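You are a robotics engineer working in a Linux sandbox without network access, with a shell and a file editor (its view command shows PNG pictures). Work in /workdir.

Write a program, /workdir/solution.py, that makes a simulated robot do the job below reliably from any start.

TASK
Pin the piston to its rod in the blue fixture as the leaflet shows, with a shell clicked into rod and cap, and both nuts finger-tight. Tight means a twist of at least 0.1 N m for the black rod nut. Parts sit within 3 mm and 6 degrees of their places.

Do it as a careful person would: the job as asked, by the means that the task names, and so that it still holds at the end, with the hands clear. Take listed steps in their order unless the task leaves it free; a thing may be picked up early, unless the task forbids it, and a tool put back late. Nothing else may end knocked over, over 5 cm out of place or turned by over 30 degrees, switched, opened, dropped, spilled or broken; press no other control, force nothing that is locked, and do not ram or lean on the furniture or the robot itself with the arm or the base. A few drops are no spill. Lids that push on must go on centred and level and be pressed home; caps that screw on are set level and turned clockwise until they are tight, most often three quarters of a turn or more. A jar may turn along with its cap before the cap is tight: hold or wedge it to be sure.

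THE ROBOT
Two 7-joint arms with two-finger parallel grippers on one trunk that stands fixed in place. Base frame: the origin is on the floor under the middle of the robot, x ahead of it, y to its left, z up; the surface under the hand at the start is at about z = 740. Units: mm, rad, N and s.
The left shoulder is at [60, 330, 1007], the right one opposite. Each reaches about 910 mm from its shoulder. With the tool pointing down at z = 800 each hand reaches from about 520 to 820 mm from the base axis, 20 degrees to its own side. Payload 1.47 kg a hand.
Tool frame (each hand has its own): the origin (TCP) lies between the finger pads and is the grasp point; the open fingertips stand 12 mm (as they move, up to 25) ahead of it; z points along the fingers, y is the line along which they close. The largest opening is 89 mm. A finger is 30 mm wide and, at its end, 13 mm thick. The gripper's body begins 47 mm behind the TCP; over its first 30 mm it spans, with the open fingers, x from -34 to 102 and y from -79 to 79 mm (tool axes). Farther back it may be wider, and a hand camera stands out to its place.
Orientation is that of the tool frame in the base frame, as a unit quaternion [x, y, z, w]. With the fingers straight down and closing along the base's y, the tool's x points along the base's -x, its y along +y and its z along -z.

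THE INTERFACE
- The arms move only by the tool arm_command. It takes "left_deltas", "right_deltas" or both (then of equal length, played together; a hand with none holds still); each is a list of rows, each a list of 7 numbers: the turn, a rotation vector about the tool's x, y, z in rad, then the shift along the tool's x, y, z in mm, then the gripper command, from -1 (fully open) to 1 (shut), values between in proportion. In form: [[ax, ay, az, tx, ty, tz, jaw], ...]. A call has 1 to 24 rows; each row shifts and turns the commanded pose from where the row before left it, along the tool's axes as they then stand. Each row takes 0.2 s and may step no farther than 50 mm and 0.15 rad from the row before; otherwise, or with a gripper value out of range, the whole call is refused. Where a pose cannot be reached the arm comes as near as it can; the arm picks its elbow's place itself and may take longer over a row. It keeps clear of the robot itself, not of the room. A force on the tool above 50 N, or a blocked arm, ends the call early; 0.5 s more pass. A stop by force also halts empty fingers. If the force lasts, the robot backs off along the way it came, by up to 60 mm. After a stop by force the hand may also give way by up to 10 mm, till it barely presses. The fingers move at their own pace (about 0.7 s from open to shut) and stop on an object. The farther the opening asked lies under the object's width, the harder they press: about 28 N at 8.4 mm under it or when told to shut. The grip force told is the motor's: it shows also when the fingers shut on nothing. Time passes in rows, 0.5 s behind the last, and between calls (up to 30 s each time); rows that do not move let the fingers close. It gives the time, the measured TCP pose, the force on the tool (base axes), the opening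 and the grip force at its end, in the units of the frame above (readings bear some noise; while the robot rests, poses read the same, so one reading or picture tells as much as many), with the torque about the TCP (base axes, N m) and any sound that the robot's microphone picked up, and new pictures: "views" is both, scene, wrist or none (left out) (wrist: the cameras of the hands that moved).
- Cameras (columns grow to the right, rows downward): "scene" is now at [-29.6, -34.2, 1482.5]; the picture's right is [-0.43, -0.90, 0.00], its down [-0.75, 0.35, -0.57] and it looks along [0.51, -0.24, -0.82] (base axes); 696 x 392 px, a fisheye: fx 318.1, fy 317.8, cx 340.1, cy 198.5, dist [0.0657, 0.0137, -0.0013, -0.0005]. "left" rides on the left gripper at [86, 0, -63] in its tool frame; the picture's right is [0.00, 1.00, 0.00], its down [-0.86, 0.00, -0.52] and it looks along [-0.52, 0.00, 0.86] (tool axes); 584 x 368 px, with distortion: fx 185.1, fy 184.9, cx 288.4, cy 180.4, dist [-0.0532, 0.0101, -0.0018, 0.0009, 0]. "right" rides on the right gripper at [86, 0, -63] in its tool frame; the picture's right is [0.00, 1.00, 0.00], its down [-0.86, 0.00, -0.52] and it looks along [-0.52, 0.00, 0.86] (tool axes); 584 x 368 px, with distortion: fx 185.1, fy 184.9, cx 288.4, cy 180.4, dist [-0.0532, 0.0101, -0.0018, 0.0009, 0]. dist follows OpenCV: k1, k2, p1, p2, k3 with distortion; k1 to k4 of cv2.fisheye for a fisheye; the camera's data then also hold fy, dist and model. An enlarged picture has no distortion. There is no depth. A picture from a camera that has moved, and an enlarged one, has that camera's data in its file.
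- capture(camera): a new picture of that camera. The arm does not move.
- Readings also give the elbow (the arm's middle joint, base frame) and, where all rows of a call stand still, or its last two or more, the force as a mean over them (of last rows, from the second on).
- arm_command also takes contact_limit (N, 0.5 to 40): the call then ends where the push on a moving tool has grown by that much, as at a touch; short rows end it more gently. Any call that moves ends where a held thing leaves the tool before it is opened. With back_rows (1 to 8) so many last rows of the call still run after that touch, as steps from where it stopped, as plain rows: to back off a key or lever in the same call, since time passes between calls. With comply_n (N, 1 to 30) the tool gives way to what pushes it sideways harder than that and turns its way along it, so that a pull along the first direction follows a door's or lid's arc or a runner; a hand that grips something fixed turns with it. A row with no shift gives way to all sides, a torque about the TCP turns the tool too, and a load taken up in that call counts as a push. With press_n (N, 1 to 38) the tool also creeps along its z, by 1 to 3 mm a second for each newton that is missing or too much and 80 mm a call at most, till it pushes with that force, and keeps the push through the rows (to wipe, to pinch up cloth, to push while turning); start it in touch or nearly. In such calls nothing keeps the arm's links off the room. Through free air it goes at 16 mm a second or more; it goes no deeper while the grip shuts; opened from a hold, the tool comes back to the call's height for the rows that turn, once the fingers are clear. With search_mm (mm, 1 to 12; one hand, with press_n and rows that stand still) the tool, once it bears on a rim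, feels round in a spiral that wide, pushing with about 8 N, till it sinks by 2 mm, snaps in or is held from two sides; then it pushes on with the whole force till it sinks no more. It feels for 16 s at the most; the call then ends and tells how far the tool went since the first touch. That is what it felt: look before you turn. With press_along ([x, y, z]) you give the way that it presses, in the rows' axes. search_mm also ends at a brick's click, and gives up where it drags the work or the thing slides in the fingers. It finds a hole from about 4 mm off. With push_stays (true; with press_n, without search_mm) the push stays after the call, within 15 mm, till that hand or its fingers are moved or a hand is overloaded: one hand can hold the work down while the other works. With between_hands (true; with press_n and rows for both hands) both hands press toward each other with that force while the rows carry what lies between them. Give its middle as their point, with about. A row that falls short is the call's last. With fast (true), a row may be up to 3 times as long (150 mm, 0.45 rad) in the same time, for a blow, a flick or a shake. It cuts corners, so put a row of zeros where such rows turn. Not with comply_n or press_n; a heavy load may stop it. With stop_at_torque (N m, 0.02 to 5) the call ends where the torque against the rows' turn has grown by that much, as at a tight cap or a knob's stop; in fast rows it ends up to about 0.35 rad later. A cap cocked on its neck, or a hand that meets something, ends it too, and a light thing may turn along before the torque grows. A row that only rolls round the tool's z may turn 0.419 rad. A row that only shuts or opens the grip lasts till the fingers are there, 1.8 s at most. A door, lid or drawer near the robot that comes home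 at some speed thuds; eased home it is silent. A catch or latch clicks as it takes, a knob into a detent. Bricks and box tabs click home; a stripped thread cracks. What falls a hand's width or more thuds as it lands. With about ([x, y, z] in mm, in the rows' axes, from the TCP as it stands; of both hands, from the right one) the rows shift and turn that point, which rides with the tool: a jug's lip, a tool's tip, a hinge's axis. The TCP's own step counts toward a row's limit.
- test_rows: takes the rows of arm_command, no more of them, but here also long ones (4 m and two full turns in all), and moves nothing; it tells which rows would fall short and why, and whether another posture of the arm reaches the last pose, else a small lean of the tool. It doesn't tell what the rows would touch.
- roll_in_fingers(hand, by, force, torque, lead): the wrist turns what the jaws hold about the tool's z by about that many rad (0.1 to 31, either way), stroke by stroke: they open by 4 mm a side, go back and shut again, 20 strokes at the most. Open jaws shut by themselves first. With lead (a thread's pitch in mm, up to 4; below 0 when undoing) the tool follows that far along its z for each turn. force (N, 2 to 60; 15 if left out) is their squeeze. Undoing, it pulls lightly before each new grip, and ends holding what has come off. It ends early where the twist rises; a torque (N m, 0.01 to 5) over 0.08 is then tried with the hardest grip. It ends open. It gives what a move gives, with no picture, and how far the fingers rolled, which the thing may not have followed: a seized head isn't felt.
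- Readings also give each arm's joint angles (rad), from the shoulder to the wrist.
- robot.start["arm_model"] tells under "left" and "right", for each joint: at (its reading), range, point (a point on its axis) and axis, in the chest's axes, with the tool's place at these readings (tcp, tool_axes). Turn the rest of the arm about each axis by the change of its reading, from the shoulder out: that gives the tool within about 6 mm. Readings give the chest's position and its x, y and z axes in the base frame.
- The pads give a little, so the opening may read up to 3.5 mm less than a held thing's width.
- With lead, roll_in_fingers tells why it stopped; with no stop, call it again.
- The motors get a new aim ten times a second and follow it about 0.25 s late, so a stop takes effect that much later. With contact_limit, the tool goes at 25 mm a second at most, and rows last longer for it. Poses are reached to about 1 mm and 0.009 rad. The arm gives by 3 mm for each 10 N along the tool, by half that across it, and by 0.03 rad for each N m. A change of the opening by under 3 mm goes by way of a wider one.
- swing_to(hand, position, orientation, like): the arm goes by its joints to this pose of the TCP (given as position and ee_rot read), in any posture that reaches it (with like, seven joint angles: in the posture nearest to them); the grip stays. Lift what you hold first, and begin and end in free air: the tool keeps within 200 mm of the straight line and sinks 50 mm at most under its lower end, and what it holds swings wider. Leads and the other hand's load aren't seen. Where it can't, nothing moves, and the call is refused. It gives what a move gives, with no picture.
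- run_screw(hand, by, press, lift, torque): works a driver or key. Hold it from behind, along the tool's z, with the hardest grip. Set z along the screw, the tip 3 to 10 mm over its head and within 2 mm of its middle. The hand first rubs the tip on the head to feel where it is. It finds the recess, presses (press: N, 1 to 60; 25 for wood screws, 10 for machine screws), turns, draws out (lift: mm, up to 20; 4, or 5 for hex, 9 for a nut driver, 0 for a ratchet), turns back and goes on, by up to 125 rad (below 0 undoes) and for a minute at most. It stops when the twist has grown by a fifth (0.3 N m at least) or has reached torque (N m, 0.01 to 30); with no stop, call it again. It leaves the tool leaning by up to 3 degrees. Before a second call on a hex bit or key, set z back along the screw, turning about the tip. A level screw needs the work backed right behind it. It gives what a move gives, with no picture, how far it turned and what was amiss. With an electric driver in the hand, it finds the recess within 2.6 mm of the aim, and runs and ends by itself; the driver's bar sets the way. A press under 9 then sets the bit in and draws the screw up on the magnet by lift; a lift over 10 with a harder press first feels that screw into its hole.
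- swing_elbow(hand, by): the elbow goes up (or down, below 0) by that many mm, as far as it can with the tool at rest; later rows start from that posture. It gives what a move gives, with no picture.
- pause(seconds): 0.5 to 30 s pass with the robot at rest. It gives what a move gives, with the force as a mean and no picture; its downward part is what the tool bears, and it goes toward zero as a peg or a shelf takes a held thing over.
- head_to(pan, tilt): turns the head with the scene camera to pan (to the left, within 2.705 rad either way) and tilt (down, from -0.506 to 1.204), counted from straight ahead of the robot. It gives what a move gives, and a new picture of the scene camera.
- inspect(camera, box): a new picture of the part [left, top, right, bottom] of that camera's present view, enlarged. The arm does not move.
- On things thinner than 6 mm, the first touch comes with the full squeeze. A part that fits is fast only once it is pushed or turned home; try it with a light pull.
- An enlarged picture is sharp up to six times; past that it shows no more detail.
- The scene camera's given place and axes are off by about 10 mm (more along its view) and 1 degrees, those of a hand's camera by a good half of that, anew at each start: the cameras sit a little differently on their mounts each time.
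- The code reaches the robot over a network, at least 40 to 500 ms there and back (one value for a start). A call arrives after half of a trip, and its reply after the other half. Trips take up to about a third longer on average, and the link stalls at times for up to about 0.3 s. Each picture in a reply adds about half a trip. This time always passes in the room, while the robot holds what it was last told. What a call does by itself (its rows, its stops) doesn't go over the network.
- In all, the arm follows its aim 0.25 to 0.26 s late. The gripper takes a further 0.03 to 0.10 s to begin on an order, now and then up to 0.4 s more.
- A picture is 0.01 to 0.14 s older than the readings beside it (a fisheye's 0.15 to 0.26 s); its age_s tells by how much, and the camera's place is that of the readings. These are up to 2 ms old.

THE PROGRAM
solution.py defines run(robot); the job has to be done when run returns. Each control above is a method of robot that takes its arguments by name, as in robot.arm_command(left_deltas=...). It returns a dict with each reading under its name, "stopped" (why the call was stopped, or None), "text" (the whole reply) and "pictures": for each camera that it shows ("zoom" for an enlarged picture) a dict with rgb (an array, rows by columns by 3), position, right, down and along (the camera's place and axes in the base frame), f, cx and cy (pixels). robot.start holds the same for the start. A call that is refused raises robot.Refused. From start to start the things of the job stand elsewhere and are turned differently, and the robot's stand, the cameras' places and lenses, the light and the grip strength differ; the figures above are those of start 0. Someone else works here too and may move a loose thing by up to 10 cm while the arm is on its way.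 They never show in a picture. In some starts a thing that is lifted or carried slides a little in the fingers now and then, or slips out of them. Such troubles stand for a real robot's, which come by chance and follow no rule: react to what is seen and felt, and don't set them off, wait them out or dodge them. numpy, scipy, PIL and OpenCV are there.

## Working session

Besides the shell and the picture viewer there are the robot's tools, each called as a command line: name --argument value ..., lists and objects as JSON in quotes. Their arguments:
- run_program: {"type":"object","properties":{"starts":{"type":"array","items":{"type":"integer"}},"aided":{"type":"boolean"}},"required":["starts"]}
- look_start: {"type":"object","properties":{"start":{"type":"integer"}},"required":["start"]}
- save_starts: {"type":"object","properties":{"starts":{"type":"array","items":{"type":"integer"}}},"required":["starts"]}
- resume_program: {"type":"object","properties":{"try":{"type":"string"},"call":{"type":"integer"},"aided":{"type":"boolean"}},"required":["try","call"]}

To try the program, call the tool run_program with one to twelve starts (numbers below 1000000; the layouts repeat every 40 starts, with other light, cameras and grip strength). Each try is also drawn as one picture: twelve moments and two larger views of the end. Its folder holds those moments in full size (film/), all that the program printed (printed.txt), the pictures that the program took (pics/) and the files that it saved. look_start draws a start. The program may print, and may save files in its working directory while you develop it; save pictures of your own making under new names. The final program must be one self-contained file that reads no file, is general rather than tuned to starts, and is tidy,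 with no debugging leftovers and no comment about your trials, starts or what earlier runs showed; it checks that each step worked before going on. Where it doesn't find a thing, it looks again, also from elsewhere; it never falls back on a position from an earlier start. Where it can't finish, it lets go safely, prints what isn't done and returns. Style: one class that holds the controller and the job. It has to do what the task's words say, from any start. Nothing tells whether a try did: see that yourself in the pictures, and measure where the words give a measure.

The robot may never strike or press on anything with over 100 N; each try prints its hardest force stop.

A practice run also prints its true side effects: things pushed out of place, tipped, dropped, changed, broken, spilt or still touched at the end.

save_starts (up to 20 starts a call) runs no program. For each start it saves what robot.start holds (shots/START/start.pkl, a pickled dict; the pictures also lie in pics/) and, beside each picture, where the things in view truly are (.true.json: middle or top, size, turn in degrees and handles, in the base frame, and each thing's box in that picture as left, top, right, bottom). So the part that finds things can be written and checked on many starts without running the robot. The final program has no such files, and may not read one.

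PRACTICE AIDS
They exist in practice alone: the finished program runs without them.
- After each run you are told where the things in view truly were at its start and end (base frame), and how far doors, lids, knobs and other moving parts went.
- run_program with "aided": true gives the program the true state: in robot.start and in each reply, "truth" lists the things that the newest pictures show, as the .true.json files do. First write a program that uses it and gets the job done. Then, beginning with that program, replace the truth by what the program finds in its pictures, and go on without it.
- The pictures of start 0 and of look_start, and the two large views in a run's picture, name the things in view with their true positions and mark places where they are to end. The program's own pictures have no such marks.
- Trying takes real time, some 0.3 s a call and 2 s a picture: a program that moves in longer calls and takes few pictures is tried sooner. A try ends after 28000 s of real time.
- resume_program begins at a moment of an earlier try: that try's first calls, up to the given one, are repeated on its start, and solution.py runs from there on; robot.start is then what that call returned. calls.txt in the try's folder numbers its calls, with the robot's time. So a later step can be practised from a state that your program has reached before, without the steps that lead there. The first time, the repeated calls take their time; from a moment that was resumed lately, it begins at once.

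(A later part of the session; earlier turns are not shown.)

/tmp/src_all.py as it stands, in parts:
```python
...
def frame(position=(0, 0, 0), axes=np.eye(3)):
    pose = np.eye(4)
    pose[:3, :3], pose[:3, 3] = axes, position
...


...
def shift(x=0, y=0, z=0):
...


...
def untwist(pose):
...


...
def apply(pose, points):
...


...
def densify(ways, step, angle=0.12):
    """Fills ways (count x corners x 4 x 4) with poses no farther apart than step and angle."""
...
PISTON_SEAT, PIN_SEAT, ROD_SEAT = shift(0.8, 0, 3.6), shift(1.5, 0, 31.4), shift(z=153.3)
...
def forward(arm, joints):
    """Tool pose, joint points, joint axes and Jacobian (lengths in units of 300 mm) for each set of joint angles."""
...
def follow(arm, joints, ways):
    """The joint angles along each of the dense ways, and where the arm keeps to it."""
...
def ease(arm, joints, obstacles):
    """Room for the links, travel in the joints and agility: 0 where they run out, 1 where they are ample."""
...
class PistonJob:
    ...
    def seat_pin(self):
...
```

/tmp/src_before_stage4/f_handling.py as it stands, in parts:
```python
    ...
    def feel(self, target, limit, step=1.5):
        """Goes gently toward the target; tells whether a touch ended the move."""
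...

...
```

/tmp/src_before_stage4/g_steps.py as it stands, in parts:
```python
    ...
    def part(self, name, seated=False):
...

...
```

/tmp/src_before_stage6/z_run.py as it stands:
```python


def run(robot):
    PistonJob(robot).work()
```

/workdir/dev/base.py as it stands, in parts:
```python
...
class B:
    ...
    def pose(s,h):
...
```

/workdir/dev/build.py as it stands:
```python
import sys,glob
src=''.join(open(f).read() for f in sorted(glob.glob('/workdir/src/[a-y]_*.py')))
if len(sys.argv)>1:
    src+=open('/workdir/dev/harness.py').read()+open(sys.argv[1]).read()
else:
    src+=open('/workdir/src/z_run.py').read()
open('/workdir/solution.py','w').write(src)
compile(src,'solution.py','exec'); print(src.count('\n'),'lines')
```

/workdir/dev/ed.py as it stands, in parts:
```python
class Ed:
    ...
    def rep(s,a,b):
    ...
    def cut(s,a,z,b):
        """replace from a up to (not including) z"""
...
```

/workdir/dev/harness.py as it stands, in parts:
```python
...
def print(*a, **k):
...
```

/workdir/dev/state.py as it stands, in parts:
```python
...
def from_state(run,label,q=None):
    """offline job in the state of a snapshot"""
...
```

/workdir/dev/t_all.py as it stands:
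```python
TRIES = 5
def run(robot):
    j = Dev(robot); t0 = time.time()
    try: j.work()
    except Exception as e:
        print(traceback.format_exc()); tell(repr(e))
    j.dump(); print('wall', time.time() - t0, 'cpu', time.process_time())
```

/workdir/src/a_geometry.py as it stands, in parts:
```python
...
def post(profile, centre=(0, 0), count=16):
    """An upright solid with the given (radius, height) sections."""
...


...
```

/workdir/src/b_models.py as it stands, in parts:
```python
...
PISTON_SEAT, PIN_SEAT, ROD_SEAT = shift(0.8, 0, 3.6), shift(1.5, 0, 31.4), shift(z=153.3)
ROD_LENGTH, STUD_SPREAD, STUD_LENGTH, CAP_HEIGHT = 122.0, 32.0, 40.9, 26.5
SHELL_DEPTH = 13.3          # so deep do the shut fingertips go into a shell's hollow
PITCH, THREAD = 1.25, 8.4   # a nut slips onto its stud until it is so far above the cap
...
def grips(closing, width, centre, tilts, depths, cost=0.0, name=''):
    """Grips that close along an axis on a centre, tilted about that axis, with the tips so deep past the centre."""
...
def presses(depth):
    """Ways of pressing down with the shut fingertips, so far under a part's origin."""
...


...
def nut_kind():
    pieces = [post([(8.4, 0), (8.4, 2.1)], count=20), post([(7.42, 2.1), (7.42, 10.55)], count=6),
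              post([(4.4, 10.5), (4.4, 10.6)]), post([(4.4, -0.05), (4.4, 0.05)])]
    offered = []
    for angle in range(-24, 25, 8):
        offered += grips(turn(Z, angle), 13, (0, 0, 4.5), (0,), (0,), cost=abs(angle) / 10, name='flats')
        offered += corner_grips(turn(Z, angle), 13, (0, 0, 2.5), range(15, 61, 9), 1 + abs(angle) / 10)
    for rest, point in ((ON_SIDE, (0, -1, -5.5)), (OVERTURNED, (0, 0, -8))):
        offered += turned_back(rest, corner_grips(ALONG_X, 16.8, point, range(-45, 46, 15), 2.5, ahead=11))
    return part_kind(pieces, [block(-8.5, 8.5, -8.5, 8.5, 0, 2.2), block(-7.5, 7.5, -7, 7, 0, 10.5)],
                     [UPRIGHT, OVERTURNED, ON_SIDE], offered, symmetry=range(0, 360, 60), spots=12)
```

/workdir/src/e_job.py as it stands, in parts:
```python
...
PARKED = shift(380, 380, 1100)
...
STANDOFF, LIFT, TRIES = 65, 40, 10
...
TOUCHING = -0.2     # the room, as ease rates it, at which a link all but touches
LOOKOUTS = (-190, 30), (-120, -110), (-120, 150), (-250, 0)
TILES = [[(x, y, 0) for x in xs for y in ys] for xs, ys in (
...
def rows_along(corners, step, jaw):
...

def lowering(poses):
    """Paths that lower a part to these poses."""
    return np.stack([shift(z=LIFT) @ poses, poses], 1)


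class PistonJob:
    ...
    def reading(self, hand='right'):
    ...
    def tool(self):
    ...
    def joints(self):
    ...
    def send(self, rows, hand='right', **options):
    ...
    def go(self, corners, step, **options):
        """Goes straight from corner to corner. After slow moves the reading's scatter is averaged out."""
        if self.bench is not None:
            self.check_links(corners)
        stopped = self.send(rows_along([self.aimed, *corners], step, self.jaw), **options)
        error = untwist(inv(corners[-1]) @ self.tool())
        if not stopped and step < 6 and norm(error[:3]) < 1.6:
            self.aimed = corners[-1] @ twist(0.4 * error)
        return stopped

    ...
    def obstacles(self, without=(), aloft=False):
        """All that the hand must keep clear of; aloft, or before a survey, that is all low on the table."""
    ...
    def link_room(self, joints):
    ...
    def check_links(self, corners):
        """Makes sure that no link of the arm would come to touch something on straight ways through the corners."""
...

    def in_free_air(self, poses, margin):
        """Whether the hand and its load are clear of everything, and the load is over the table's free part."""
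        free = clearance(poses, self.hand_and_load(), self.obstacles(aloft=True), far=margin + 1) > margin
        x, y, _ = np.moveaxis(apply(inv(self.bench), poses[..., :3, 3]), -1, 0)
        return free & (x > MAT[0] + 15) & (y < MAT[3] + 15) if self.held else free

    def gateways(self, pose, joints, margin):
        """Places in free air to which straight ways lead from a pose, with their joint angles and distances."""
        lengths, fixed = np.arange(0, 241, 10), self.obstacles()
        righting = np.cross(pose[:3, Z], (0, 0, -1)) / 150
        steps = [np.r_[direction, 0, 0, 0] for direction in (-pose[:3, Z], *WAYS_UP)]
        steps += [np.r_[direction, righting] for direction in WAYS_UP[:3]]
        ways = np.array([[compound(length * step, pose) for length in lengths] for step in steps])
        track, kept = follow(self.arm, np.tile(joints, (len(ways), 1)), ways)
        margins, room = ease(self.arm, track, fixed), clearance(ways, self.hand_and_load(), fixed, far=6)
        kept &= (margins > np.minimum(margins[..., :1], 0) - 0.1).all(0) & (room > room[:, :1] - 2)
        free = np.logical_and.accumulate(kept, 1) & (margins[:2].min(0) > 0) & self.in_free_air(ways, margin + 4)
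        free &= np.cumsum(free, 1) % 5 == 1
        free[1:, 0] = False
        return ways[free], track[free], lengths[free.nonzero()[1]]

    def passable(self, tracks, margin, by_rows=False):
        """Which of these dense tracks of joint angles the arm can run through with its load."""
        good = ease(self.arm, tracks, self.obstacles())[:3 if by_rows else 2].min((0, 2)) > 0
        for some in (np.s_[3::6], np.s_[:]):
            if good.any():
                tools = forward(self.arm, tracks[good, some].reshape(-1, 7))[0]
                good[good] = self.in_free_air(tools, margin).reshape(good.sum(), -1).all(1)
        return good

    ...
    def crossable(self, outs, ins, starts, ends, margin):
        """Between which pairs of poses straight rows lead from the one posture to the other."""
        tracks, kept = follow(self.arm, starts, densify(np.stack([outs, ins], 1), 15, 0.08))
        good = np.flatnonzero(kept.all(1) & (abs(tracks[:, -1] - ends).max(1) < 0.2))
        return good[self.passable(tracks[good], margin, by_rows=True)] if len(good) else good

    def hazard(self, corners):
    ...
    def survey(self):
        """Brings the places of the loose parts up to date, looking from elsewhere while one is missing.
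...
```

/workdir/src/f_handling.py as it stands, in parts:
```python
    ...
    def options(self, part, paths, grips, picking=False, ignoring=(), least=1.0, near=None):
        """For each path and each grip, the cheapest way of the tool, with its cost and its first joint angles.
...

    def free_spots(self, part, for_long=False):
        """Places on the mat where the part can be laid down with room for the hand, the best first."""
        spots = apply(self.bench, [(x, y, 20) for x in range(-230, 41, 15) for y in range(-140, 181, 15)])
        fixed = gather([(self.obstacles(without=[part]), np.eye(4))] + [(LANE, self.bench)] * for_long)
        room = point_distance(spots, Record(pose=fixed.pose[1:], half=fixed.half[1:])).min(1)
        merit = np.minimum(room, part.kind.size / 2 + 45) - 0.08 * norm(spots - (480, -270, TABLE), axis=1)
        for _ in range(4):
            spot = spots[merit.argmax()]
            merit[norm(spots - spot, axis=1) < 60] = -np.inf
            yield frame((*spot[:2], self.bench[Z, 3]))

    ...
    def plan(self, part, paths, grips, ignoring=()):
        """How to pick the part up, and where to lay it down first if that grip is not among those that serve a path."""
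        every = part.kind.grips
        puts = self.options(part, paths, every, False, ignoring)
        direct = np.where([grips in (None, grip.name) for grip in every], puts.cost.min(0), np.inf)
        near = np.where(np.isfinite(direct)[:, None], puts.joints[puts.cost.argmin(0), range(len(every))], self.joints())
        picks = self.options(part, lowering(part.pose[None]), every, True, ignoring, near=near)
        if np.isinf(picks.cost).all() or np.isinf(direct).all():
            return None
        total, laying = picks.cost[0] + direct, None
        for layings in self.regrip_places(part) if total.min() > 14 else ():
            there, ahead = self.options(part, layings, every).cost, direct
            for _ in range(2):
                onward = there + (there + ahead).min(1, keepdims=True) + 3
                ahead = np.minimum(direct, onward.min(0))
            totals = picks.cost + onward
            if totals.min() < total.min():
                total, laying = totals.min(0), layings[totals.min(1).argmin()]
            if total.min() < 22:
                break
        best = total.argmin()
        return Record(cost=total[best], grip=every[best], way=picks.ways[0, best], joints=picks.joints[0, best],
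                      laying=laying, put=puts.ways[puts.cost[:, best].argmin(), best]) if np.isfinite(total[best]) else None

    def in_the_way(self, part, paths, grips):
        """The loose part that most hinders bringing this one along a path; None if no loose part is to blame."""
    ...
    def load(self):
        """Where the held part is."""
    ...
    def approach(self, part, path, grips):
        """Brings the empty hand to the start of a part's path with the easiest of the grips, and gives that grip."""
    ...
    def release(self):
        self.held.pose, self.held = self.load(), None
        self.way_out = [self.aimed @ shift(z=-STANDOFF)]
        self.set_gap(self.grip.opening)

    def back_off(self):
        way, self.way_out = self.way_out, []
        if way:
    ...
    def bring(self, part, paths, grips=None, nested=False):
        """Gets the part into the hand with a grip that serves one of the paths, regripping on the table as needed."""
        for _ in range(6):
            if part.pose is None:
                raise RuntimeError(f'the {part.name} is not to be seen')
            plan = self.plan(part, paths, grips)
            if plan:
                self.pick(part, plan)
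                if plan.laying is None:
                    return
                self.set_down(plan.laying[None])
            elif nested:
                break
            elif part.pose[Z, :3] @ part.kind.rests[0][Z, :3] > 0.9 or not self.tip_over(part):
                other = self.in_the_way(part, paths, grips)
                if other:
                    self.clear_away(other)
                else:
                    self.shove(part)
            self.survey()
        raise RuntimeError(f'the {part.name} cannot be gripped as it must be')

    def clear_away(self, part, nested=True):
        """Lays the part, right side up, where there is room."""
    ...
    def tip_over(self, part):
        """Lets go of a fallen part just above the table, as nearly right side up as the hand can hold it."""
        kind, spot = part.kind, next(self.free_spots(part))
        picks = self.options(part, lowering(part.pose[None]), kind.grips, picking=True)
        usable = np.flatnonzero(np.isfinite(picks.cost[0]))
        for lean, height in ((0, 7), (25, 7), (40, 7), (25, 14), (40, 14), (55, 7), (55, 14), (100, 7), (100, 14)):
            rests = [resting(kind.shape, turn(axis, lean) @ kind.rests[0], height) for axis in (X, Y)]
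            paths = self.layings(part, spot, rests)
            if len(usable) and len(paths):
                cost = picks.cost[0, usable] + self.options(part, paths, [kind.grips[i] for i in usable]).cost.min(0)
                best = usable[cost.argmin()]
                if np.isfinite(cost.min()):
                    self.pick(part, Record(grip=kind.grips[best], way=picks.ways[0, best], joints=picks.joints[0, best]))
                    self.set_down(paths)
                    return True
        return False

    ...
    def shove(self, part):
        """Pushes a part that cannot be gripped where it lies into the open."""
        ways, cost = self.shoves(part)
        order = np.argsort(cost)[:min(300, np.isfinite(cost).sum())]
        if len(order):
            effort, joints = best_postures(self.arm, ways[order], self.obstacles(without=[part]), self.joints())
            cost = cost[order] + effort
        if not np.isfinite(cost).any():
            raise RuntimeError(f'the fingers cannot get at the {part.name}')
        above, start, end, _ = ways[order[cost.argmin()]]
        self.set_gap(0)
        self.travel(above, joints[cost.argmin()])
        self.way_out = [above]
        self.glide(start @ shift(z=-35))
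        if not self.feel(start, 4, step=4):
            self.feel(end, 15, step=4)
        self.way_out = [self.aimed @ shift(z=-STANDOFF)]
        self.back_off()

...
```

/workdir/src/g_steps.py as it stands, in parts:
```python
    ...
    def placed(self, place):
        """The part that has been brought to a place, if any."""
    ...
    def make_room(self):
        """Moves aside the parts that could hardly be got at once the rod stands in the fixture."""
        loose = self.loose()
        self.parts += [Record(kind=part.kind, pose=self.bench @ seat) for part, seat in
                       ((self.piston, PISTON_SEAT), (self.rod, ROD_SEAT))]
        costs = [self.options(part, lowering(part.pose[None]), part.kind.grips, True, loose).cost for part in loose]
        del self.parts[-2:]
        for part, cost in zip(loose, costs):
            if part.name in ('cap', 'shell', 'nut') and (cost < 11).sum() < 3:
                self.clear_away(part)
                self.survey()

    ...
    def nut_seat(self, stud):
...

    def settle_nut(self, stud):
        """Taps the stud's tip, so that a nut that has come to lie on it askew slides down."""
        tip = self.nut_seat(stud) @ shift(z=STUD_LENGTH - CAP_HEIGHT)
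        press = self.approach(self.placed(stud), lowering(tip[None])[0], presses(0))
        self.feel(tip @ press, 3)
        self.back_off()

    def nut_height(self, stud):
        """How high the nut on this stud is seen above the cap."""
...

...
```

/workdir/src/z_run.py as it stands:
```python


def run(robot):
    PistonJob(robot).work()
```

```bash
cd /workdir; python3 dev/build.py dev/t_all.py; cat > dev/o_14.py <<'E'
exec(open('/workdir/dev/state.py').read())
log=pickle.load(open('/workdir/runs/033_start14/log.pkl','rb'))
for l in log:
    if 115<l['n']<150: print(l['n'],l['tag'],l['q'])
for lab in ('trouble125','trouble134'):
    j=from_state('033_start14',lab)
    st=pickle.load(open(f'/workdir/runs/033_start14/state_{lab}.pkl','rb')); j.arm=Record(**st['arm'])
    q=st['q']; tool,pts,ax,_=forward(j.arm,q[None])
    print(lab,q,'ease',ease(j.arm,q[None],j.obstacles()).ravel())
    B=inv(j.bench)
    print('tool',apply(B,tool[0,:3,3]))
    for i in range(7): print(i,apply(B,pts[0,i]).round(), (B[:3,:3]@ax[0,i]).round(2))
E
python3 dev/o_14.py; grep -n "^ *12[3-6] \|^12[3-6]\|^13[3-5]" runs/033_start14/calls.txt | cut -c1-600
```

```text
2310 lines
119 over [-0.29 -0.43  0.09  2.19  0.1   1.13 -0.23]
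120 over [-0.29 -0.43  0.09  2.19  0.1   1.13 -0.23]
121 over [-0.29 -0.43  0.09  2.19  0.1   1.13 -0.23]
122 over [-0.29 -0.43  0.09  2.19  0.1   1.13 -0.23]
123 over [-0.29 -0.43  0.09  2.19  0.1   1.13 -0.23]
128 over [-0.29 -0.43  0.1   2.17  0.1   1.14 -0.22]
129 over [-0.29 -0.43  0.1   2.17  0.1   1.14 -0.22]
130 over [-0.29 -0.43  0.1   2.17  0.1   1.14 -0.22]
131 over [-0.29 -0.43  0.1   2.17  0.1   1.14 -0.22]
132 over [-0.29 -0.43  0.1   2.17  0.1   1.14 -0.22]
137 over [-0.33 -0.43  0.13  2.18  0.11  1.13 -0.24]
138 over [-0.33 -0.43  0.13  2.18  0.11  1.13 -0.24]
139 over [-0.33 -0.43  0.13  2.18  0.11  1.13 -0.24]
140 over [-0.33 -0.43  0.13  2.18  0.11  1.13 -0.24]
141 over [-0.33 -0.43  0.13  2.18  0.11  1.13 -0.24]
trouble125 [ 1.13 -0.76 -1.44  2.51  1.19 -0.33 -1.91] ease [-0.51  1.17  0.32]
tool [ -89.09 -124.73  162.73]
0 [-540.   92.  268.] [0. 0. 1.]
1 [-540.   92.  268.] [-0.9   0.43  0.  ]
2 [-626.  -90.  481.] [-0.29 -0.62  0.73]
3 [-576. -107.  486.] [0.19 0.71 0.68]
4 [-261.  -53.  341.] [ 0.79  0.3  -0.53]
5 [-261.  -53.  341.] [ 0.61 -0.32  0.72]
6 [-203. -125.  260.] [ 0.76 -0.   -0.65]
trouble134 [ 1.12 -0.76 -1.44  2.53  1.16 -0.33 -1.9 ] ease [-0.5   1.13  0.37]
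tool [ -94.36 -125.14  157.63]
0 [-540.   92.  268.] [0. 0. 1.]
1 [-540.   92.  268.] [-0.9   0.44  0.  ]
2 [-628.  -89.  481.] [-0.3  -0.62  0.73]
3 [-579. -107.  485.] [0.2  0.7  0.68]
4 [-266.  -53.  337.] [ 0.78  0.3  -0.54]
5 [-266.  -53.  337.] [ 0.62 -0.31  0.72]
6 [-208. -125.  256.] [ 0.76  0.   -0.65]
123:123 190.1 s inspect
124:124 193.2 s arm_command
125:125 196.4 s arm_command
126:126 200.0 s arm_command
133:133 205.8 s arm_command
134:134 208.9 s arm_command
135:135 211.8 s arm_command
```

```bash
cd /workdir; cat > dev/o_14.py <<'E'
exec(open('/workdir/dev/state.py').read())
log=pickle.load(open('/workdir/runs/033_start14/log.pkl','rb'))
q0=[l['q'] for l in log if l['n']==123][0]
j=from_state('033_start14','trouble125',q0)
st=pickle.load(open(f'/workdir/runs/033_start14/state_trouble125.pkl','rb')); j.arm=Record(**st['arm'])
T0=forward(j.arm,q0[None])[0][0]
seat=j.bench@PISTON_SEAT
j.reply['right_joint angles']=q0
plan=j.plan(j.piston,np.array([[seat @ shift(-75, 0, 42), seat @ shift(-62, 0, 2), seat @ shift(-1, 0, 1.5)]]),None)
print(plan.cost,plan.joints,apply(inv(j.bench),plan.way[0][:3,3]))
way=densify(np.array([[T0,plan.way[0]]]),15,0.08)
tr,kept=follow(j.arm,q0[None],way)
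e=ease(j.arm,tr,j.obstacles())
for q,w,m in zip(tr[0],way[0],e[:,0].T): print(q.round(2),apply(inv(j.bench),w[:3,3]).round(),m.round(2))
E
python3 dev/o_14.py; cat dev/fake.py
```

```text
7.307167870838712 [ 0.58  0.49 -1.16  2.45  2.13  0.83 -2.27] [ -88.83 -137.96   78.73]
[-0.29 -0.44  0.09  2.19  0.1   1.13 -0.23] [-133.   29.  350.] [2.43 1.89 2.43]
[-0.29 -0.44  0.07  2.24  0.11  1.06 -0.26] [-131.   21.  338.] [2.47 1.78 2.47]
[-0.29 -0.45  0.06  2.29  0.12  0.99 -0.28] [-129.   13.  326.] [2.5  1.66 2.5 ]
[-0.29 -0.45  0.04  2.34  0.13  0.92 -0.31] [-127.    6.  313.] [2.53 1.55 2.52]
[-0.29 -0.45  0.03  2.39  0.15  0.85 -0.34] [-125.   -2.  301.] [2.55 1.45 2.53]
[-0.29 -0.44  0.01  2.43  0.16  0.78 -0.37] [-123.   -9.  289.] [2.57 1.36 2.5 ]
[-0.28 -0.43 -0.01  2.47  0.18  0.7  -0.41] [-121.  -17.  276.] [2.58 1.27 2.33]
[-0.27 -0.42 -0.04  2.51  0.21  0.63 -0.45] [-119.  -24.  264.] [2.59 1.18 2.12]
[-0.26 -0.4  -0.06  2.54  0.24  0.55 -0.5 ] [-117.  -32.  252.] [2.59 1.11 1.88]
[-0.24 -0.38 -0.1   2.57  0.28  0.48 -0.56] [-115.  -40.  239.] [2.51 1.04 1.63]
[-0.21 -0.35 -0.14  2.6   0.34  0.4  -0.63] [-113.  -47.  227.] [2.36 0.99 1.36]
[-0.16 -0.32 -0.19  2.61  0.41  0.33 -0.71] [-111.  -55.  214.] [2.21 0.94 1.07]
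[-0.09 -0.28 -0.26  2.63  0.52  0.26 -0.83] [-109.  -62.  202.] [2.06 0.92 0.78]
[ 0.01 -0.25 -0.36  2.63  0.67  0.2  -0.98] [-107.  -70.  190.] [1.91 0.91 0.5 ]
[ 0.15 -0.21 -0.49  2.61  0.88  0.15 -1.19] [-105.  -77.  177.] [1.76 0.95 0.28]
[ 0.31 -0.16 -0.63  2.57  1.16  0.14 -1.46] [-103.  -85.  165.] [1.61 1.04 0.18]
[ 0.4  -0.1  -0.74  2.52  1.44  0.17 -1.74] [-101.  -93.  153.] [1.46 1.15 0.28]
[ 0.41 -0.03 -0.79  2.49  1.65  0.23 -1.95] [ -99. -100.  140.] [1.31 1.23 0.5 ]
[ 0.39  0.04 -0.81  2.47  1.8   0.31 -2.1 ] [ -97. -108.  128.] [1.16 1.28 0.72]
[ 0.36  0.11 -0.83  2.45  1.9   0.4  -2.21] [ -95. -115.  116.] [1.01 1.31 0.94]
[ 0.34  0.18 -0.84  2.44  1.98  0.49 -2.28] [ -93. -123.  103.] [0.86 1.33 1.16]
[ 0.31  0.25 -0.84  2.43  2.05  0.58 -2.34] [ -91. -130.   91.] [0.71 1.31 1.37]
[ 0.27  0.32 -0.84  2.42  2.11  0.67 -2.39] [ -89. -138.   79.] [0.56 1.21 1.58]
exec(open('/workdir/dev/lib.py').read())
class Fake:
    class Refused(Exception): pass
    def __init__(s,n):
        s.start=start0(n); s.arm=make_arm(s.start); s.q=np.array(s.start['right_joint angles']); s.r=dict(s.start); s.t=0; s.gap=89.; s.width=None; s.n=0; s.trace=[]
    def rep(s,**k):
        T=forward(s.arm,s.q[None])[0][0]; s.n+=1; s.t+=.8
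        s.r.update({'right_position':T[:3,3].tolist(),'right_ee_rot':Rotation.from_matrix(T[:3,:3]).as_quat().tolist(),'right_joint angles':s.q.tolist(),'right_finger_gap':s.gap,'time':s.t,'stopped':None,'text':''}); return dict(s.r,**k)
    def arm_command(s,right_deltas=None,left_deltas=None,**k):
        if left_deltas: s.r['left_position']=[380,380,1100]; return s.rep()
        T=forward(s.arm,s.q[None])[0][0]
        for r in right_deltas:
            assert norm(r[:3])<=.15 and norm(r[3:6])<=50
            T=T@twist(np.r_[r[3:6],r[:3]]); q,m=pursue(s.arm,s.q[None],T[None],4); s.q=np.clip(q[0],s.arm.limits[:,0],s.arm.limits[:,1]); s.t+=.2
            s.gap=max(44.5*(1-r[6]),s.width or 0); s.trace.append(s.q)
        return s.rep()
    def swing_to(s,hand,position,orientation,like):
        T=frame(position,Rotation.from_quat(orientation).as_matrix()); q,m=pursue(s.arm,np.array([like]),T[None],10); assert m[0]<1
        s.t+=1+abs(q[0]-s.q).max(); s.trace+=list(np.linspace(s.q,q[0],10)); s.q=q[0]; return s.rep()
    def roll_in_fingers(s,**k): return s.rep(text='stopped rose to the torque', **{'fingers rolled': 45})
```

```bash
cd /workdir; cat > /tmp/e1.py <<'E'
exec(open('/workdir/dev/ed.py').read())
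with Ed('g_steps.py') as e:
    e.cut('    def settle_nut', '    def nut_height', '''    def settle_nut(self, stud):
        """Taps a nut that may have come to lie askew on the stud's tip, so that it slides down to the thread."""
        top = self.nut_seat(stud) @ shift(z=THREAD + NUT_HEIGHT)
        press = self.approach(self.placed(stud), lowering(top[None])[0], presses(0))
        self.feel(top @ shift(z=-2) @ press, 3)
        self.back_off()

''')
with Ed('b_models.py') as e:
    e.rep("ROD_LENGTH, STUD_SPREAD, STUD_LENGTH, CAP_HEIGHT = 122.0, 32.0, 40.9, 26.5", "ROD_LENGTH, STUD_SPREAD, STUD_LENGTH, CAP_HEIGHT, NUT_HEIGHT = 122.0, 32.0, 40.9, 26.5, 10.55")
    e.rep("post([(7.42, 2.1), (7.42, 10.55)], count=6)", "post([(7.42, 2.1), (7.42, NUT_HEIGHT)], count=6)")
with Ed('f_handling.py') as e:
    e.cut("            elif nested:\n", "            self.survey()\n        raise RuntimeError(f'the {part.name} cannot be gripped", '''            elif part.pose[Z, :3] @ part.kind.rests[0][Z, :3] > 0.9 or not self.tip_over(part):
                other = None if nested else self.in_the_way(part, paths, grips)
                if other and np.isfinite(self.picks(other).cost).any():
                    self.clear_away(other)
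                elif not (self.shove(part) or other and self.shove(other)):
                    break
''')
    e.rep('''    def free_spots(''', '''    def picks(self, part, ignoring=(), near=None):
        """The options for lifting a part from where it lies, one for each of its grips."""
        return self.options(part, lowering(part.pose[None]), part.kind.grips, True, ignoring, near=near)

    def free_spots(''')
    e.rep("picks = self.options(part, lowering(part.pose[None]), every, True, ignoring, near=near)", "picks = self.picks(part, ignoring, near)")
    e.rep("picks = self.options(part, lowering(part.pose[None]), kind.grips, picking=True)", "picks = self.picks(part)")
    e.rep('''"""Pushes a part that cannot be gripped where it lies into the open."""''', '''"""Pushes a part that cannot be gripped where it lies into the open, if there is a way to."""''')
    e.rep('''        if not np.isfinite(cost).any():
            raise RuntimeError(f'the fingers cannot get at the {part.name}')
        above''', '''        if not np.isfinite(cost).any():
            return False
        above''')
    e.rep('''        self.way_out = [self.aimed @ shift(z=-STANDOFF)]
        self.back_off()

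    def set_down_by_touch''', '''        self.way_out = [self.aimed @ shift(z=-STANDOFF)]
        self.back_off()
        return True

    def set_down_by_touch''')
with Ed('g_steps.py') as e:
    e.rep("costs = [self.options(part, lowering(part.pose[None]), part.kind.grips, True, loose).cost for part in loose]", "costs = [self.picks(part, loose).cost for part in loose]")
E
python3 /tmp/e1.py; cat dev/ed.py; grep -n "rows_along\|check_links\|link_room" src/*.py dev/*.py | head -30; sed -n '/^def densify/,/^$/p' src/a_geometry.py
```

```text
class Ed:
    def __init__(s,p): s.p='/workdir/src/'+p if '/' not in p else p; s.s=open(s.p).read()
    def rep(s,a,b):
        assert s.s.count(a)==1,(s.s.count(a),a); s.s=s.s.replace(a,b); return s
    def cut(s,a,z,b):
        """replace from a up to (not including) z"""
        assert s.s.count(a)==1,(s.s.count(a),a); i=s.s.index(a); j=s.s.index(z,i+1) if z else len(s.s); s.s=s.s[:i]+b+s.s[j:]; return s
    def __enter__(s): return s
    def __exit__(s,t,*a):
        if t is None: open(s.p,'w').write(s.s)
src/e_job.py:29:def rows_along(corners, step, jaw):
src/e_job.py:106:            self.check_links(corners)
src/e_job.py:107:        stopped = self.send(rows_along([self.aimed, *corners], step, self.jaw), **options)
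src/e_job.py:157:                if stopped or abs(self.joints() - joints).max() > 1.2 or self.link_room(self.joints()) < TOUCHING:
src/e_job.py:177:    def link_room(self, joints):
src/e_job.py:180:    def check_links(self, corners):
src/e_job.py:183:        room = self.link_room(follow(self.arm, self.joints()[None], way)[0][0])
src/e_job.py:377:            self.send(rows_along([self.reading('left'), frame(PARKED[:3, 3], start[:3, :3])], 45, -1.0), hand='left')
dev/t_fold.py:17:        q[3] = 2.96; j.send(rows_along([j.aimed, forward(j.arm, q[None])[0][0]], 20, j.jaw)); tell('rows', j.joints())
dev/t_fold.py:20:        if j.joints()[3] > 2.8: j.send(rows_along([j.aimed, forward(j.arm, q[None])[0][0]], 20, j.jaw))
dev/t_swing.py:22:        st = j.send(rows_along([j.aimed, *poses], 40, j.jaw))
def densify(ways, step, angle=0.12):
    """Fills ways (count x corners x 4 x 4) with poses no farther apart than step and angle."""
    poses = [ways[:, 0]]
    for a, b in zip(ways.swapaxes(0, 1)[:-1], ways.swapaxes(0, 1)[1:]):
        slide = b[:, :3, 3] - a[:, :3, 3]
        spin = Rotation.from_matrix(a[:, :3, :3].swapaxes(1, 2) @ b[:, :3, :3]).as_rotvec()
        count = int(max(norm(slide, axis=1).max() / step, norm(spin, axis=1).max() / angle)) + 1
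        for share in np.arange(1, count + 1) / count:
            pose = a.copy()
            pose[:, :3, :3] = a[:, :3, :3] @ Rotation.from_rotvec(share * spin).as_matrix()
            pose[:, :3, 3] += share * slide
            poses.append(pose)
    return np.stack(poses, 1)
```

```bash
cd /workdir; cat > /tmp/e2.py <<'E'
exec(open('/workdir/dev/ed.py').read())
with Ed('e_job.py') as e:
    e.cut('def rows_along', 'def lowering', '''def rows_along(way, jaw):
    return [[*np.roll(untwist(inv(a) @ b), 3).tolist(), jaw] for a, b in zip(way, way[1:])]


''')
    e.rep('''        if self.bench is not None:
            self.check_links(corners)
        stopped = self.send(rows_along([self.aimed, *corners], step, self.jaw), **options)
''', '''        way, stopped = densify(np.array([[self.aimed, *corners]]), step, 0.13)[0], None
        while len(way) > 1 and not stopped:
            count = len(way) if self.bench is None else self.safe_rows(way)
            stopped, way = self.send(rows_along(way[:count + 1], self.jaw), **options), way[count:]
''')
    e.cut('    def check_links', '    def in_free_air', '''    def safe_rows(self, way):
        """Makes sure that no link would touch anything along a way; tells for how many rows the posture is certain."""
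        track = follow(self.arm, self.joints()[None], way[None])[0][0]
        room, swerve = self.link_room(track), abs(track - track[0])[:, :5:2].max(1)
        if room.min() < min(room[0] - 0.1, TOUCHING):
            raise RuntimeError('the arm would come too close to something')
        return max(1, np.argmax(np.r_[swerve[1:] > 0.6, True]))

''')
    e.rep("kept &= (margins > np.minimum(margins[..., :1], 0) - 0.1).all(0) & (room > room[:, :1] - 2)",
          "kept &= (margins > np.minimum(margins[..., :1].T, (0, 0, AGILE)).T - 0.1).all(0) & (room > room[:, :1] - 2)")
    e.rep("    def passable(self, tracks, margin, by_rows=False):", "    def passable(self, tracks, margin):")
    e.rep("self.obstacles())[:3 if by_rows else 2].min((0, 2)) > 0", "self.obstacles())[:2].min((0, 2)) > 0")
    e.rep('''        good = np.flatnonzero(kept.all(1) & (abs(tracks[:, -1] - ends).max(1) < 0.2))
        return good[self.passable(tracks[good], margin, by_rows=True)] if len(good) else good
''', '''        agility = ease(self.arm, tracks, self.obstacles())[2]
        kept &= agility > np.minimum(agility[:, [0, -1]].min(1, keepdims=True), AGILE) - 0.1
        good = np.flatnonzero(kept.all(1) & (abs(tracks[:, -1] - ends).max(1) < 0.2))
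        return good[self.passable(tracks[good], margin)] if len(good) else good
''')
    e.rep("LOOKOUTS = ", "AGILE = 0.7         # the agility under which the robot may take another posture along rows than is foreseen\nLOOKOUTS = ")
    e.rep('''            self.send(rows_along([self.reading('left'), frame(PARKED[:3, 3], start[:3, :3])], 45, -1.0), hand='left')
''', '''            way = densify(np.array([[self.reading('left'), frame(PARKED[:3, 3], start[:3, :3])]]), 45)[0]
            self.send(rows_along(way, -1.0), hand='left')
''')
E
python3 /tmp/e2.py; python3 dev/build.py dev/t_all.py; cat dev/o_all.py; (OMP_NUM_THREADS=1 timeout 560 python3 dev/o_all.py 14 0 1 2 3 4 5 > /tmp/oa1.txt 2>&1 &) ; OMP_NUM_THREADS=1 timeout 560 python3 dev/o_all.py 6 7 8 9 10 11 12 > /tmp/oa2.txt 2>&1; sleep 5; cat /tmp/oa1.txt /tmp/oa2.txt | cut -c1-700
```

```text
2318 lines
exec(open('/workdir/dev/off.py').read())
for s in map(int,sys.argv[1:]): whole(s)
Traceback (most recent call last):
  File "/workdir/dev/o_all.py", line 1, in <module>
    exec(open('/workdir/dev/off.py').read())
    ~~~~^^^^^^^^^^^^^^^^^^^^^^^^^^^^^^^^^^^^
  File "<string>", line 1, in <module>
  File "<string>", line 1, in <module>
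  File "<string>", line 3, in <module>
NameError: name 'np' is not defined
```

```bash
cd /workdir; head -20 dev/lib.py; head -20 solution.py; cat dev/build.py
```

```text
import sys,glob,pickle,json,time
open('/tmp/src_all.py','w').write(''.join(open(f).read() for f in sorted(glob.glob('/workdir/src/[a-z]_*.py')))); exec(compile(open('/tmp/src_all.py').read(),'/tmp/src_all.py','exec'))
np.set_printoptions(precision=2,suppress=True,linewidth=190)
def truth0(s):
    T={}
    for c in ['left','right','scene']:
        for t in json.load(open(f'/workdir/shots/{s%40}/pics/000_{c}.true.json'))['things']: T[(t['name'],tuple(t['centre']))]=t
    return list(T.values())
def bench0(s):
    p=[t for t in truth0(s) if t['name']=='piston pin'][0]['centre']; return shift(p[0]+140,p[1]+100.5,TABLE)
def start0(s): return pickle.load(open(f'/workdir/shots/{s}/start.pkl','rb'))
def draw(v,items,scale=1,step=1.0,gain=1,im=None,screens=()):
    if im is None: im=cv2.resize(np.clip(v.rgb*float(gain),0,255).astype(np.uint8),None,fx=scale,fy=scale,interpolation=cv2.INTER_CUBIC)
    for k,(sh,T) in enumerate(items):
        P,u,n=expected_edges(v,sh,T,step,list(screens)+[o for j,o in enumerate(items) if j!=k])
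        for x in np.round((u+.5)*scale-.5).astype(int): im[x[1],x[0]]=(0,255,0)
    return im
def save(ims,out,cols,scale=1):
    h=max(m.shape[0] for m in ims);w=max(m.shape[1] for m in ims)
    W=np.zeros((h*((len(ims)+cols-1)//cols),w*cols,3),np.uint8)
"""Pins the piston to its rod in the blue fixture, clicks in both shells, fits the cap and tightens the nuts.

The right arm does the work. Its camera is calibrated on the fixture and on its own fingers, parts are located by
fitting the edges of their models to enlarged pictures, and every grip and way is checked against a box model of
the bench. Poses are 4 x 4 matrices; lengths are in mm.
"""
from functools import lru_cache
from types import SimpleNamespace as Record

import cv2
import numpy as np
from numpy.linalg import inv, norm
from scipy.spatial.transform import Rotation

X, Y, Z = 0, 1, 2


# ---------------------------------------------------------------- poses

def frame(position=(0, 0, 0), axes=np.eye(3)):
import sys,glob
src=''.join(open(f).read() for f in sorted(glob.glob('/workdir/src/[a-y]_*.py')))
if len(sys.argv)>1:
    src+=open('/workdir/dev/harness.py').read()+open(sys.argv[1]).read()
else:
    src+=open('/workdir/src/z_run.py').read()
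open('/workdir/solution.py','w').write(src)
compile(src,'solution.py','exec'); print(src.count('\n'),'lines')
```

```bash
cd /workdir; pkill -f o_all.py; sed -i "2s|.*|import os; _F=f'/tmp/src_all_{os.getpid()}.py'; open(_F,'w').write(''.join(open(f).read() for f in sorted(glob.glob('/workdir/src/[a-z]_*.py')))); exec(compile(open(_F).read(),_F,'exec'))|" dev/lib.py; (OMP_NUM_THREADS=1 timeout 560 python3 dev/o_all.py 14 0 1 2 3 4 5 > /tmp/oa1.txt 2>&1 &) ; OMP_NUM_THREADS=1 timeout 560 python3 dev/o_all.py 6 7 8 9 10 11 12 > /tmp/oa2.txt 2>&1; sleep 5; cat /tmp/oa1.txt /tmp/oa2.txt | cut -c1-700
```

```text
14  |room |piston 1ed:t0a-58U>t0a-0U b[0,0,0] 16:t30a-55D>L b[0,0,0] 5sk:t50a-150U>t50a0U b[0,0,0] |rod 8en:t15a-157U>t75a0D b[0,0,0] |pin 7en:t20a180D>t20a-0D b[-4,60,27] |push |shell1 2ed:t0a100U>t0a90U b[0,0,0] |shell2 1ed:t0a120U>t0a86U b[0,0,0] |cap 16:t0a-4U>L 13:t60a-30U>L b[0,0,0] 6:t30a90D>t60a0U b[0,0,0] |nut1 3fl:t0a104U>t0a0U b[0,0,0] |nut2 10fl:t0a118U>t0a8U b[0,0,0] |nut3 66s n416
0  |room |piston 9sk:t40a-169U>t40a0U D2(6) |rod 9en:t5a-6D>t95a0D b[0,0,0] |pin 9en:t15a180D>t15a-0D D0 D2 |push |shell1 2ed:t0a-72U>t0a-90U b[0,0,0] |shell2 2ed:t0a90U>t0a71U |cap 21:t10a161D>L 16:t60a-120U>L b[0,0,0] 9:t30a120D>t60a0U b[-23,25,-19] |nut1 7fl:t0a155U>t0a0U b[8,-10,91] |nut2 3fl:t0a-2U>t0a0U |nut3 66s n463
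1  |room 12:t50a-16U>t50a-0U b[0,0,0] |piston 7sk:t40a-99U>t40a0U b[0,0,0] |rod 9en:t5a14D>t95a0D b[0,0,0] |pin 9en:t15a180D>t15a-0D D0 D0 D0 D2 |push |shell1 2ed:t0a58U>t0a-90U b[0,0,0] |shell2 4ed:t0a78U>t0a-30U D2 |cap d2 21:t0a-30U>L D2 16:t60a-60U>L b[0,0,0] 9:t30a120D>t60a0U b[-23,25,-19] |nut1 6fl:t0a131U>t0a0U b[0,0,0] |nut2 12:t42a-104D>L b[0,0,0] 4fl:t0a90U>t0a0U b[0,0,0] |nut3 87s n553
2  |room |piston 6sk:t50a-91U>t50a0U b[0,0,0] |rod 10en:t5a-10D>t95a0D b[0,0,0] |pin 8en:t20a180D>t20a-0D D2 |push |shell1 2ed:t0a-91U>t0a-90U b[0,0,0] |shell2 2ed:t0a88U>t0a101U |cap 16:t60a-169U>L b[0,0,0] 6:t30a60D>t60a0U b[0,0,0] |nut1 2fl:t0a21U>t0a0U b[0,0,0] |nut2 8fl:t0a97U>t0a0U b[0,0,0] |nut3 44s n363
3  |room |piston 5sk:t50a-38U>t50a0U |rod 8en:t15a152U>t75a0D b[0,0,0] |pin 8en:t20a180D>t20a-0D D2 |push |shell1 2ed:t0a-108U>t0a-90U b[0,0,0] |shell2 2ed:t0a85U>t0a82U |cap 17:t10a172D>L 12:t60a-90U>L b[0,0,0] 6:t30a60D>t60a0U b[0,0,0] |nut1 4fl:t0a22U>t0a0U |nut2 3fl:t0a-28U>t0a0U |nut3 55s n357
4  |room |piston 7sk:t50a-59U>t50a0U b[0,0,0] |rod 10en:t0a-177U>t90a0D b[0,0,0] |pin 9en:t15a180D>t15a-0D D2 |push |shell1 3ed:t0a-100U>t0a-90U b[-26,-3,103] |shell2 2ed:t0a-73U>t0a11U |cap 20:t0a101U>L 15:t60a-60U>L b[0,0,0] 8:t20a90D>t70a0U b[0,0,0] |nut1 3fl:t0a45U>t0a0U b[0,0,0] |nut2 5fl:t0a-162U>t0a0U b[-19,45,91] |nut3 64s n450
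6  |room |piston 5sk:t50a-45U>t50a0U b[0,0,0] |rod 11en:t0a-162U>t90a-0D b[0,0,0] |pin 7en:t20a180D>t20a-0D D2 |push |shell1 2ed:t0a65U>t0a90U b[0,0,60] |shell2 3ed:t0a-58U>t0a63U b[0,0,0] |cap 16:t10a153D>L 12:t60a-120U>L b[0,0,0] 6:t0a120U>t90a-0D b[0,0,0] |nut1 5fl:t0a-25U>t0a0U |nut2 10:t42a-100D>L 3fl:t0a0U>t0a0U |nut3 71s n453
7  |room |piston 1:t10a37U>t10a-30U 5sk:t40a-103U>t40a0U b[0,0,0] |rod 8en:t0a-159U>t90a0D b[0,0,0] |pin 7en:t20a180D>t20a-0D D2 |push |shell1 2ed:t0a88U>t0a90U b[0,0,0] |shell2 1:t10a-30U>t10a30U 2ed:t0a66U>t0a90U |cap 16:t10a-180D>L 12:t60a-120U>L b[0,0,0] 6:t0a120U>t90a-0D b[0,0,0] |nut1 3fl:t0a4U>t0a0U |nut2 4fl:t0a-129U>t0a0U b[0,0,0] |nut3 58s n466
8  |room |piston 4sk:t50a-77D>t50a0D b[0,0,0] |rod 12:t0a20U>L b[0,0,0] 7en:t25a-30D>t65a-0U b[0,0,0] |pin 8en:t20a180D>t20a-0D D2 |push |shell1 2ed:t0a61U>t0a-90U |shell2 2ed:t0a90U>t0a3U |cap 12:t60a-87U>L b[0,0,0] 6:t30a120D>t60a0U b[0,0,0] |nut1 9:t42a-69D>L b[0,0,0] 3fl:t0a60U>t0a0U |nut2 3fl:t0a53U>t0a0U |nut3 60s n380
9  |room |piston 6sk:t40a25U>t40a0U |rod 11:t10a7U>L 6en:t15a-150D>t75a-0U b[0,0,0] |pin 7en:t20a180D>t20a-0D D2 |push |shell1 2ed:t0a-83U>t0a-90U b[0,0,0] |shell2 2ed:t0a-95U>t0a-59U b[0,0,0] |cap 15:t30a-149D>L b[0,0,0] 11:t60a-90U>L 5:t20a90D>t70a0U b[0,0,0] |nut1 3fl:t0a38U>t0a0U |nut2 3fl:t0a-14U>t0a0U |nut3 53s n360
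10  |room |piston 8sk:t50a-4D>t50a0D b[0,0,0] |rod 11en:t15a2D>L b[0,0,0] 6en:t15a-60D>t75a-0U b[0,0,0] |pin 8en:t45a-0U>t45a-0U b[0,0,0] |push |shell1 2ed:t0a-89U>t0a-90U |shell2 2ed:t0a110U>t0a107U |cap 12:t60a17U>L b[0,0,0] 5:t0a-120U>t90a-0U b[0,0,0] |nut1 4fl:t0a-4U>t0a0U b[0,0,0] |nut2 10:t24a-1D>L b[0,0,0] 3fl:t0a30U>t0a0U |nut3 55s n450
11  |room |piston 3sk:t50a-97D>t50a0D b[0,0,0] |rod 10en:t10a180U>t80a0D b[0,0,0] |pin 7en:t20a180D>t20a-0D D2 |push |shell1 11:t15a-178D>L 2ed:t0a-60U>t0a-90U b[0,0,60] |shell2 2:t10a52D>t10a-180D 1ed:t0a-85U>t0a-30U |cap 12:t60a60U>L b[0,0,0] 5:t20a-90D>t70a0U b[0,0,0] |nut1 4fl:t0a127U>t0a0U |nut2 3fl:t0a-7U>t0a0U |nut3 57s n389
12  |room |piston 17:t30a-113D>L b[0,0,0] 8sk:t50a-90U>t50a0U D0 D0 D2 |rod 11en:t0a180U>t90a0D b[0,0,0] |pin 9en:t15a180D>t15a-0D D0 D2 |push |shell1 2ed:t0a-96U>t0a-90U b[0,0,0] |shell2 3ed:t0a-127U>t0a-10U |cap 19:t60a80U>L b[0,0,0] 9:t10a30U>t80a-0D b[0,0,0] |nut1 3fl:t0a41U>t0a0U b[0,0,0] |nut2 3fl:t0a39U>t0a0U b[0,0,0] |nut3 67s n474
```

```bash
cd /workdir; cp src/e_job.py /tmp/e_keep.py; sed -i 's/(0, 0, AGILE)).T/(0, 0, 0)).T/' src/e_job.py; (OMP_NUM_THREADS=1 timeout 560 python3 dev/o_all.py 0 1 12 > /tmp/oa1.txt 2>&1 &) ; sleep 5;  sed -i 's/(0, 0, 0)).T/(0, 0, 0.35)).T/' src/e_job.py; OMP_NUM_THREADS=1 timeout 560 python3 dev/o_all.py 0 1 12 > /tmp/oa2.txt 2>&1; sleep 10; cat /tmp/oa1.txt /tmp/oa2.txt | cut -c1-330
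```

```text
0  |room |piston 9sk:t40a-169U>t40a0U D2 |rod 9en:t5a-6D>t95a0D b[0,0,0] |pin 9en:t15a180D>t15a-0D D0 D2 |push |shell1 2ed:t0a-72U>t0a-90U b[0,0,0] |shell2 2ed:t0a90U>t0a71U |cap 21:t10a161D>L 16:t60a-120U>L b[0,0,0] 9:t30a120D>t60a0U b[-23,25,-19] |nut1 7fl:t0a155U>t0a0U b[8,-10,91] |nut2 3fl:t0a-2U>t0a0U |nut3 98s n457
1  |room 12:t50a-16U>t50a-0U b[0,0,0] |piston 7sk:t40a-99U>t40a0U D2 |rod 9en:t5a14D>t95a0D b[0,0,0] |pin 9en:t15a180D>t15a-0D D0 D0 D0 D0 D0 D2 |push |shell1 2ed:t0a58U>t0a-90U b[0,0,0] |shell2 4ed:t0a78U>t0a-30U D2 |cap 21:t0a-30U>L D2 16:t60a-60U>L b[0,0,0] 9:t30a120D>t60a0U b[-23,25,-19] |nut1 6fl:t0a131U>t0a0U b[0,0,0] |nut
12  |room |piston 17:t30a-113D>L b[0,0,0] 8sk:t50a-90U>t50a0U b[20,12,24] |rod 11en:t0a180U>t90a0D b[0,0,0] |pin 9en:t15a180D>t15a-0D D0 D0 D2 |push |shell1 2ed:t0a-96U>t0a-90U b[0,0,0] |shell2 3ed:t0a-127U>t0a-10U |cap 19:t60a80U>L b[0,0,0] 9:t10a30U>t80a-0D b[0,0,0] |nut1 3fl:t0a41U>t0a0U b[0,0,0] |nut2 3fl:t0a39U>t0a0U b[0,0,
0  |room |piston 9sk:t40a-169U>t40a0U D2 |rod 9en:t5a-6D>t95a0D b[0,0,0] |pin 9en:t15a180D>t15a-0D D0 D2 |push |shell1 2ed:t0a-72U>t0a-90U b[0,0,0] |shell2 2ed:t0a90U>t0a71U |cap 21:t10a161D>L 16:t60a-120U>L b[0,0,0] 9:t30a120D>t60a0U b[-23,25,-19] |nut1 7fl:t0a155U>t0a0U b[8,-10,91] |nut2 3fl:t0a-2U>t0a0U |nut3 93s n459
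1  |room 12:t50a-16U>t50a-0U b[0,0,0] |piston 7sk:t40a-99U>t40a0U D2 |rod 9en:t5a14D>t95a0D b[0,0,0] |pin 9en:t15a180D>t15a-0D D0 D0 D0 D2 |push |shell1 2ed:t0a58U>t0a-90U b[0,0,0] |shell2 4ed:t0a78U>t0a-30U D2 |cap 21:t0a-30U>L D2 16:t60a-60U>L b[0,0,0] 9:t30a120D>t60a0U b[-23,25,-19] |nut1 6fl:t0a131U>t0a0U b[0,0,0] |nut2 12:t
12  |room |piston 17:t30a-113D>L b[0,0,0] 8sk:t50a-90U>t50a0U b[20,12,24] |rod 11en:t0a180U>t90a0D b[0,0,0] |pin 9en:t15a180D>t15a-0D D0 D0 D2 |push |shell1 2ed:t0a-96U>t0a-90U b[0,0,0] |shell2 3ed:t0a-127U>t0a-10U |cap 19:t60a80U>L b[0,0,0] 9:t10a30U>t80a-0D b[0,0,0] |nut1 3fl:t0a41U>t0a0U b[0,0,0] |nut2 3fl:t0a39U>t0a0U b[0,0,
```

```bash
cd /workdir; sed -i 's/(0, 0, 0.35)).T/(0, 0, AGILE \/ 2)).T/' src/e_job.py; grep -n "AGILE" src/e_job.py; cat > dev/o_tap.py <<'E'
exec(open('/workdir/dev/state.py').read())
for run,lab,stud in (('033_start3','trouble589','left'),('033_start6','trouble861','right'),('033_start22','trouble789','left')):
    j=from_state(run,lab); j.mishaps=1
    j.settle_nut(stud); print(run,'ok',j.robot.n)
j=from_state('033_start14','trouble300')
print([(p.name,apply(inv(j.bench),p.pose[:3,3]).round()) for p in j.parts])
def shove(part,_s=j.shove):
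    r=_s(part); print('shove',part.name,r)
    if r: raise SystemExit
    return r
j.shove=shove
j.seat_pin()
E
python3 dev/o_tap.py; python3 dev/build.py dev/t_drop.py
```

```text
14:AGILE = 0.7         # the agility under which the robot may take another posture along rows than is foreseen
204:        kept &= (margins > np.minimum(margins[..., :1].T, (0, 0, AGILE / 2)).T - 0.1).all(0) & (room > room[:, :1] - 2)
227:        kept &= agility > np.minimum(agility[:, [0, -1]].min(1, keepdims=True), AGILE) - 0.1
033_start3 ok 5
033_start6 ok 5
033_start22 ok 7
[('piston', array([1., 0., 4.])), ('rod', array([ -0.,   1., 154.])), ('cap', array([-164.,    8.,   28.])), ('pin', array([-196., -152.,    9.])), ('shell', array([-230., -143.,   22.])), ('shell', array([-211.,  169.,   22.])), ('nut', array([-190.,  251.,    0.])), ('nut', array([-76.,  57.,   0.]))]
shove pin True
2353 lines
```

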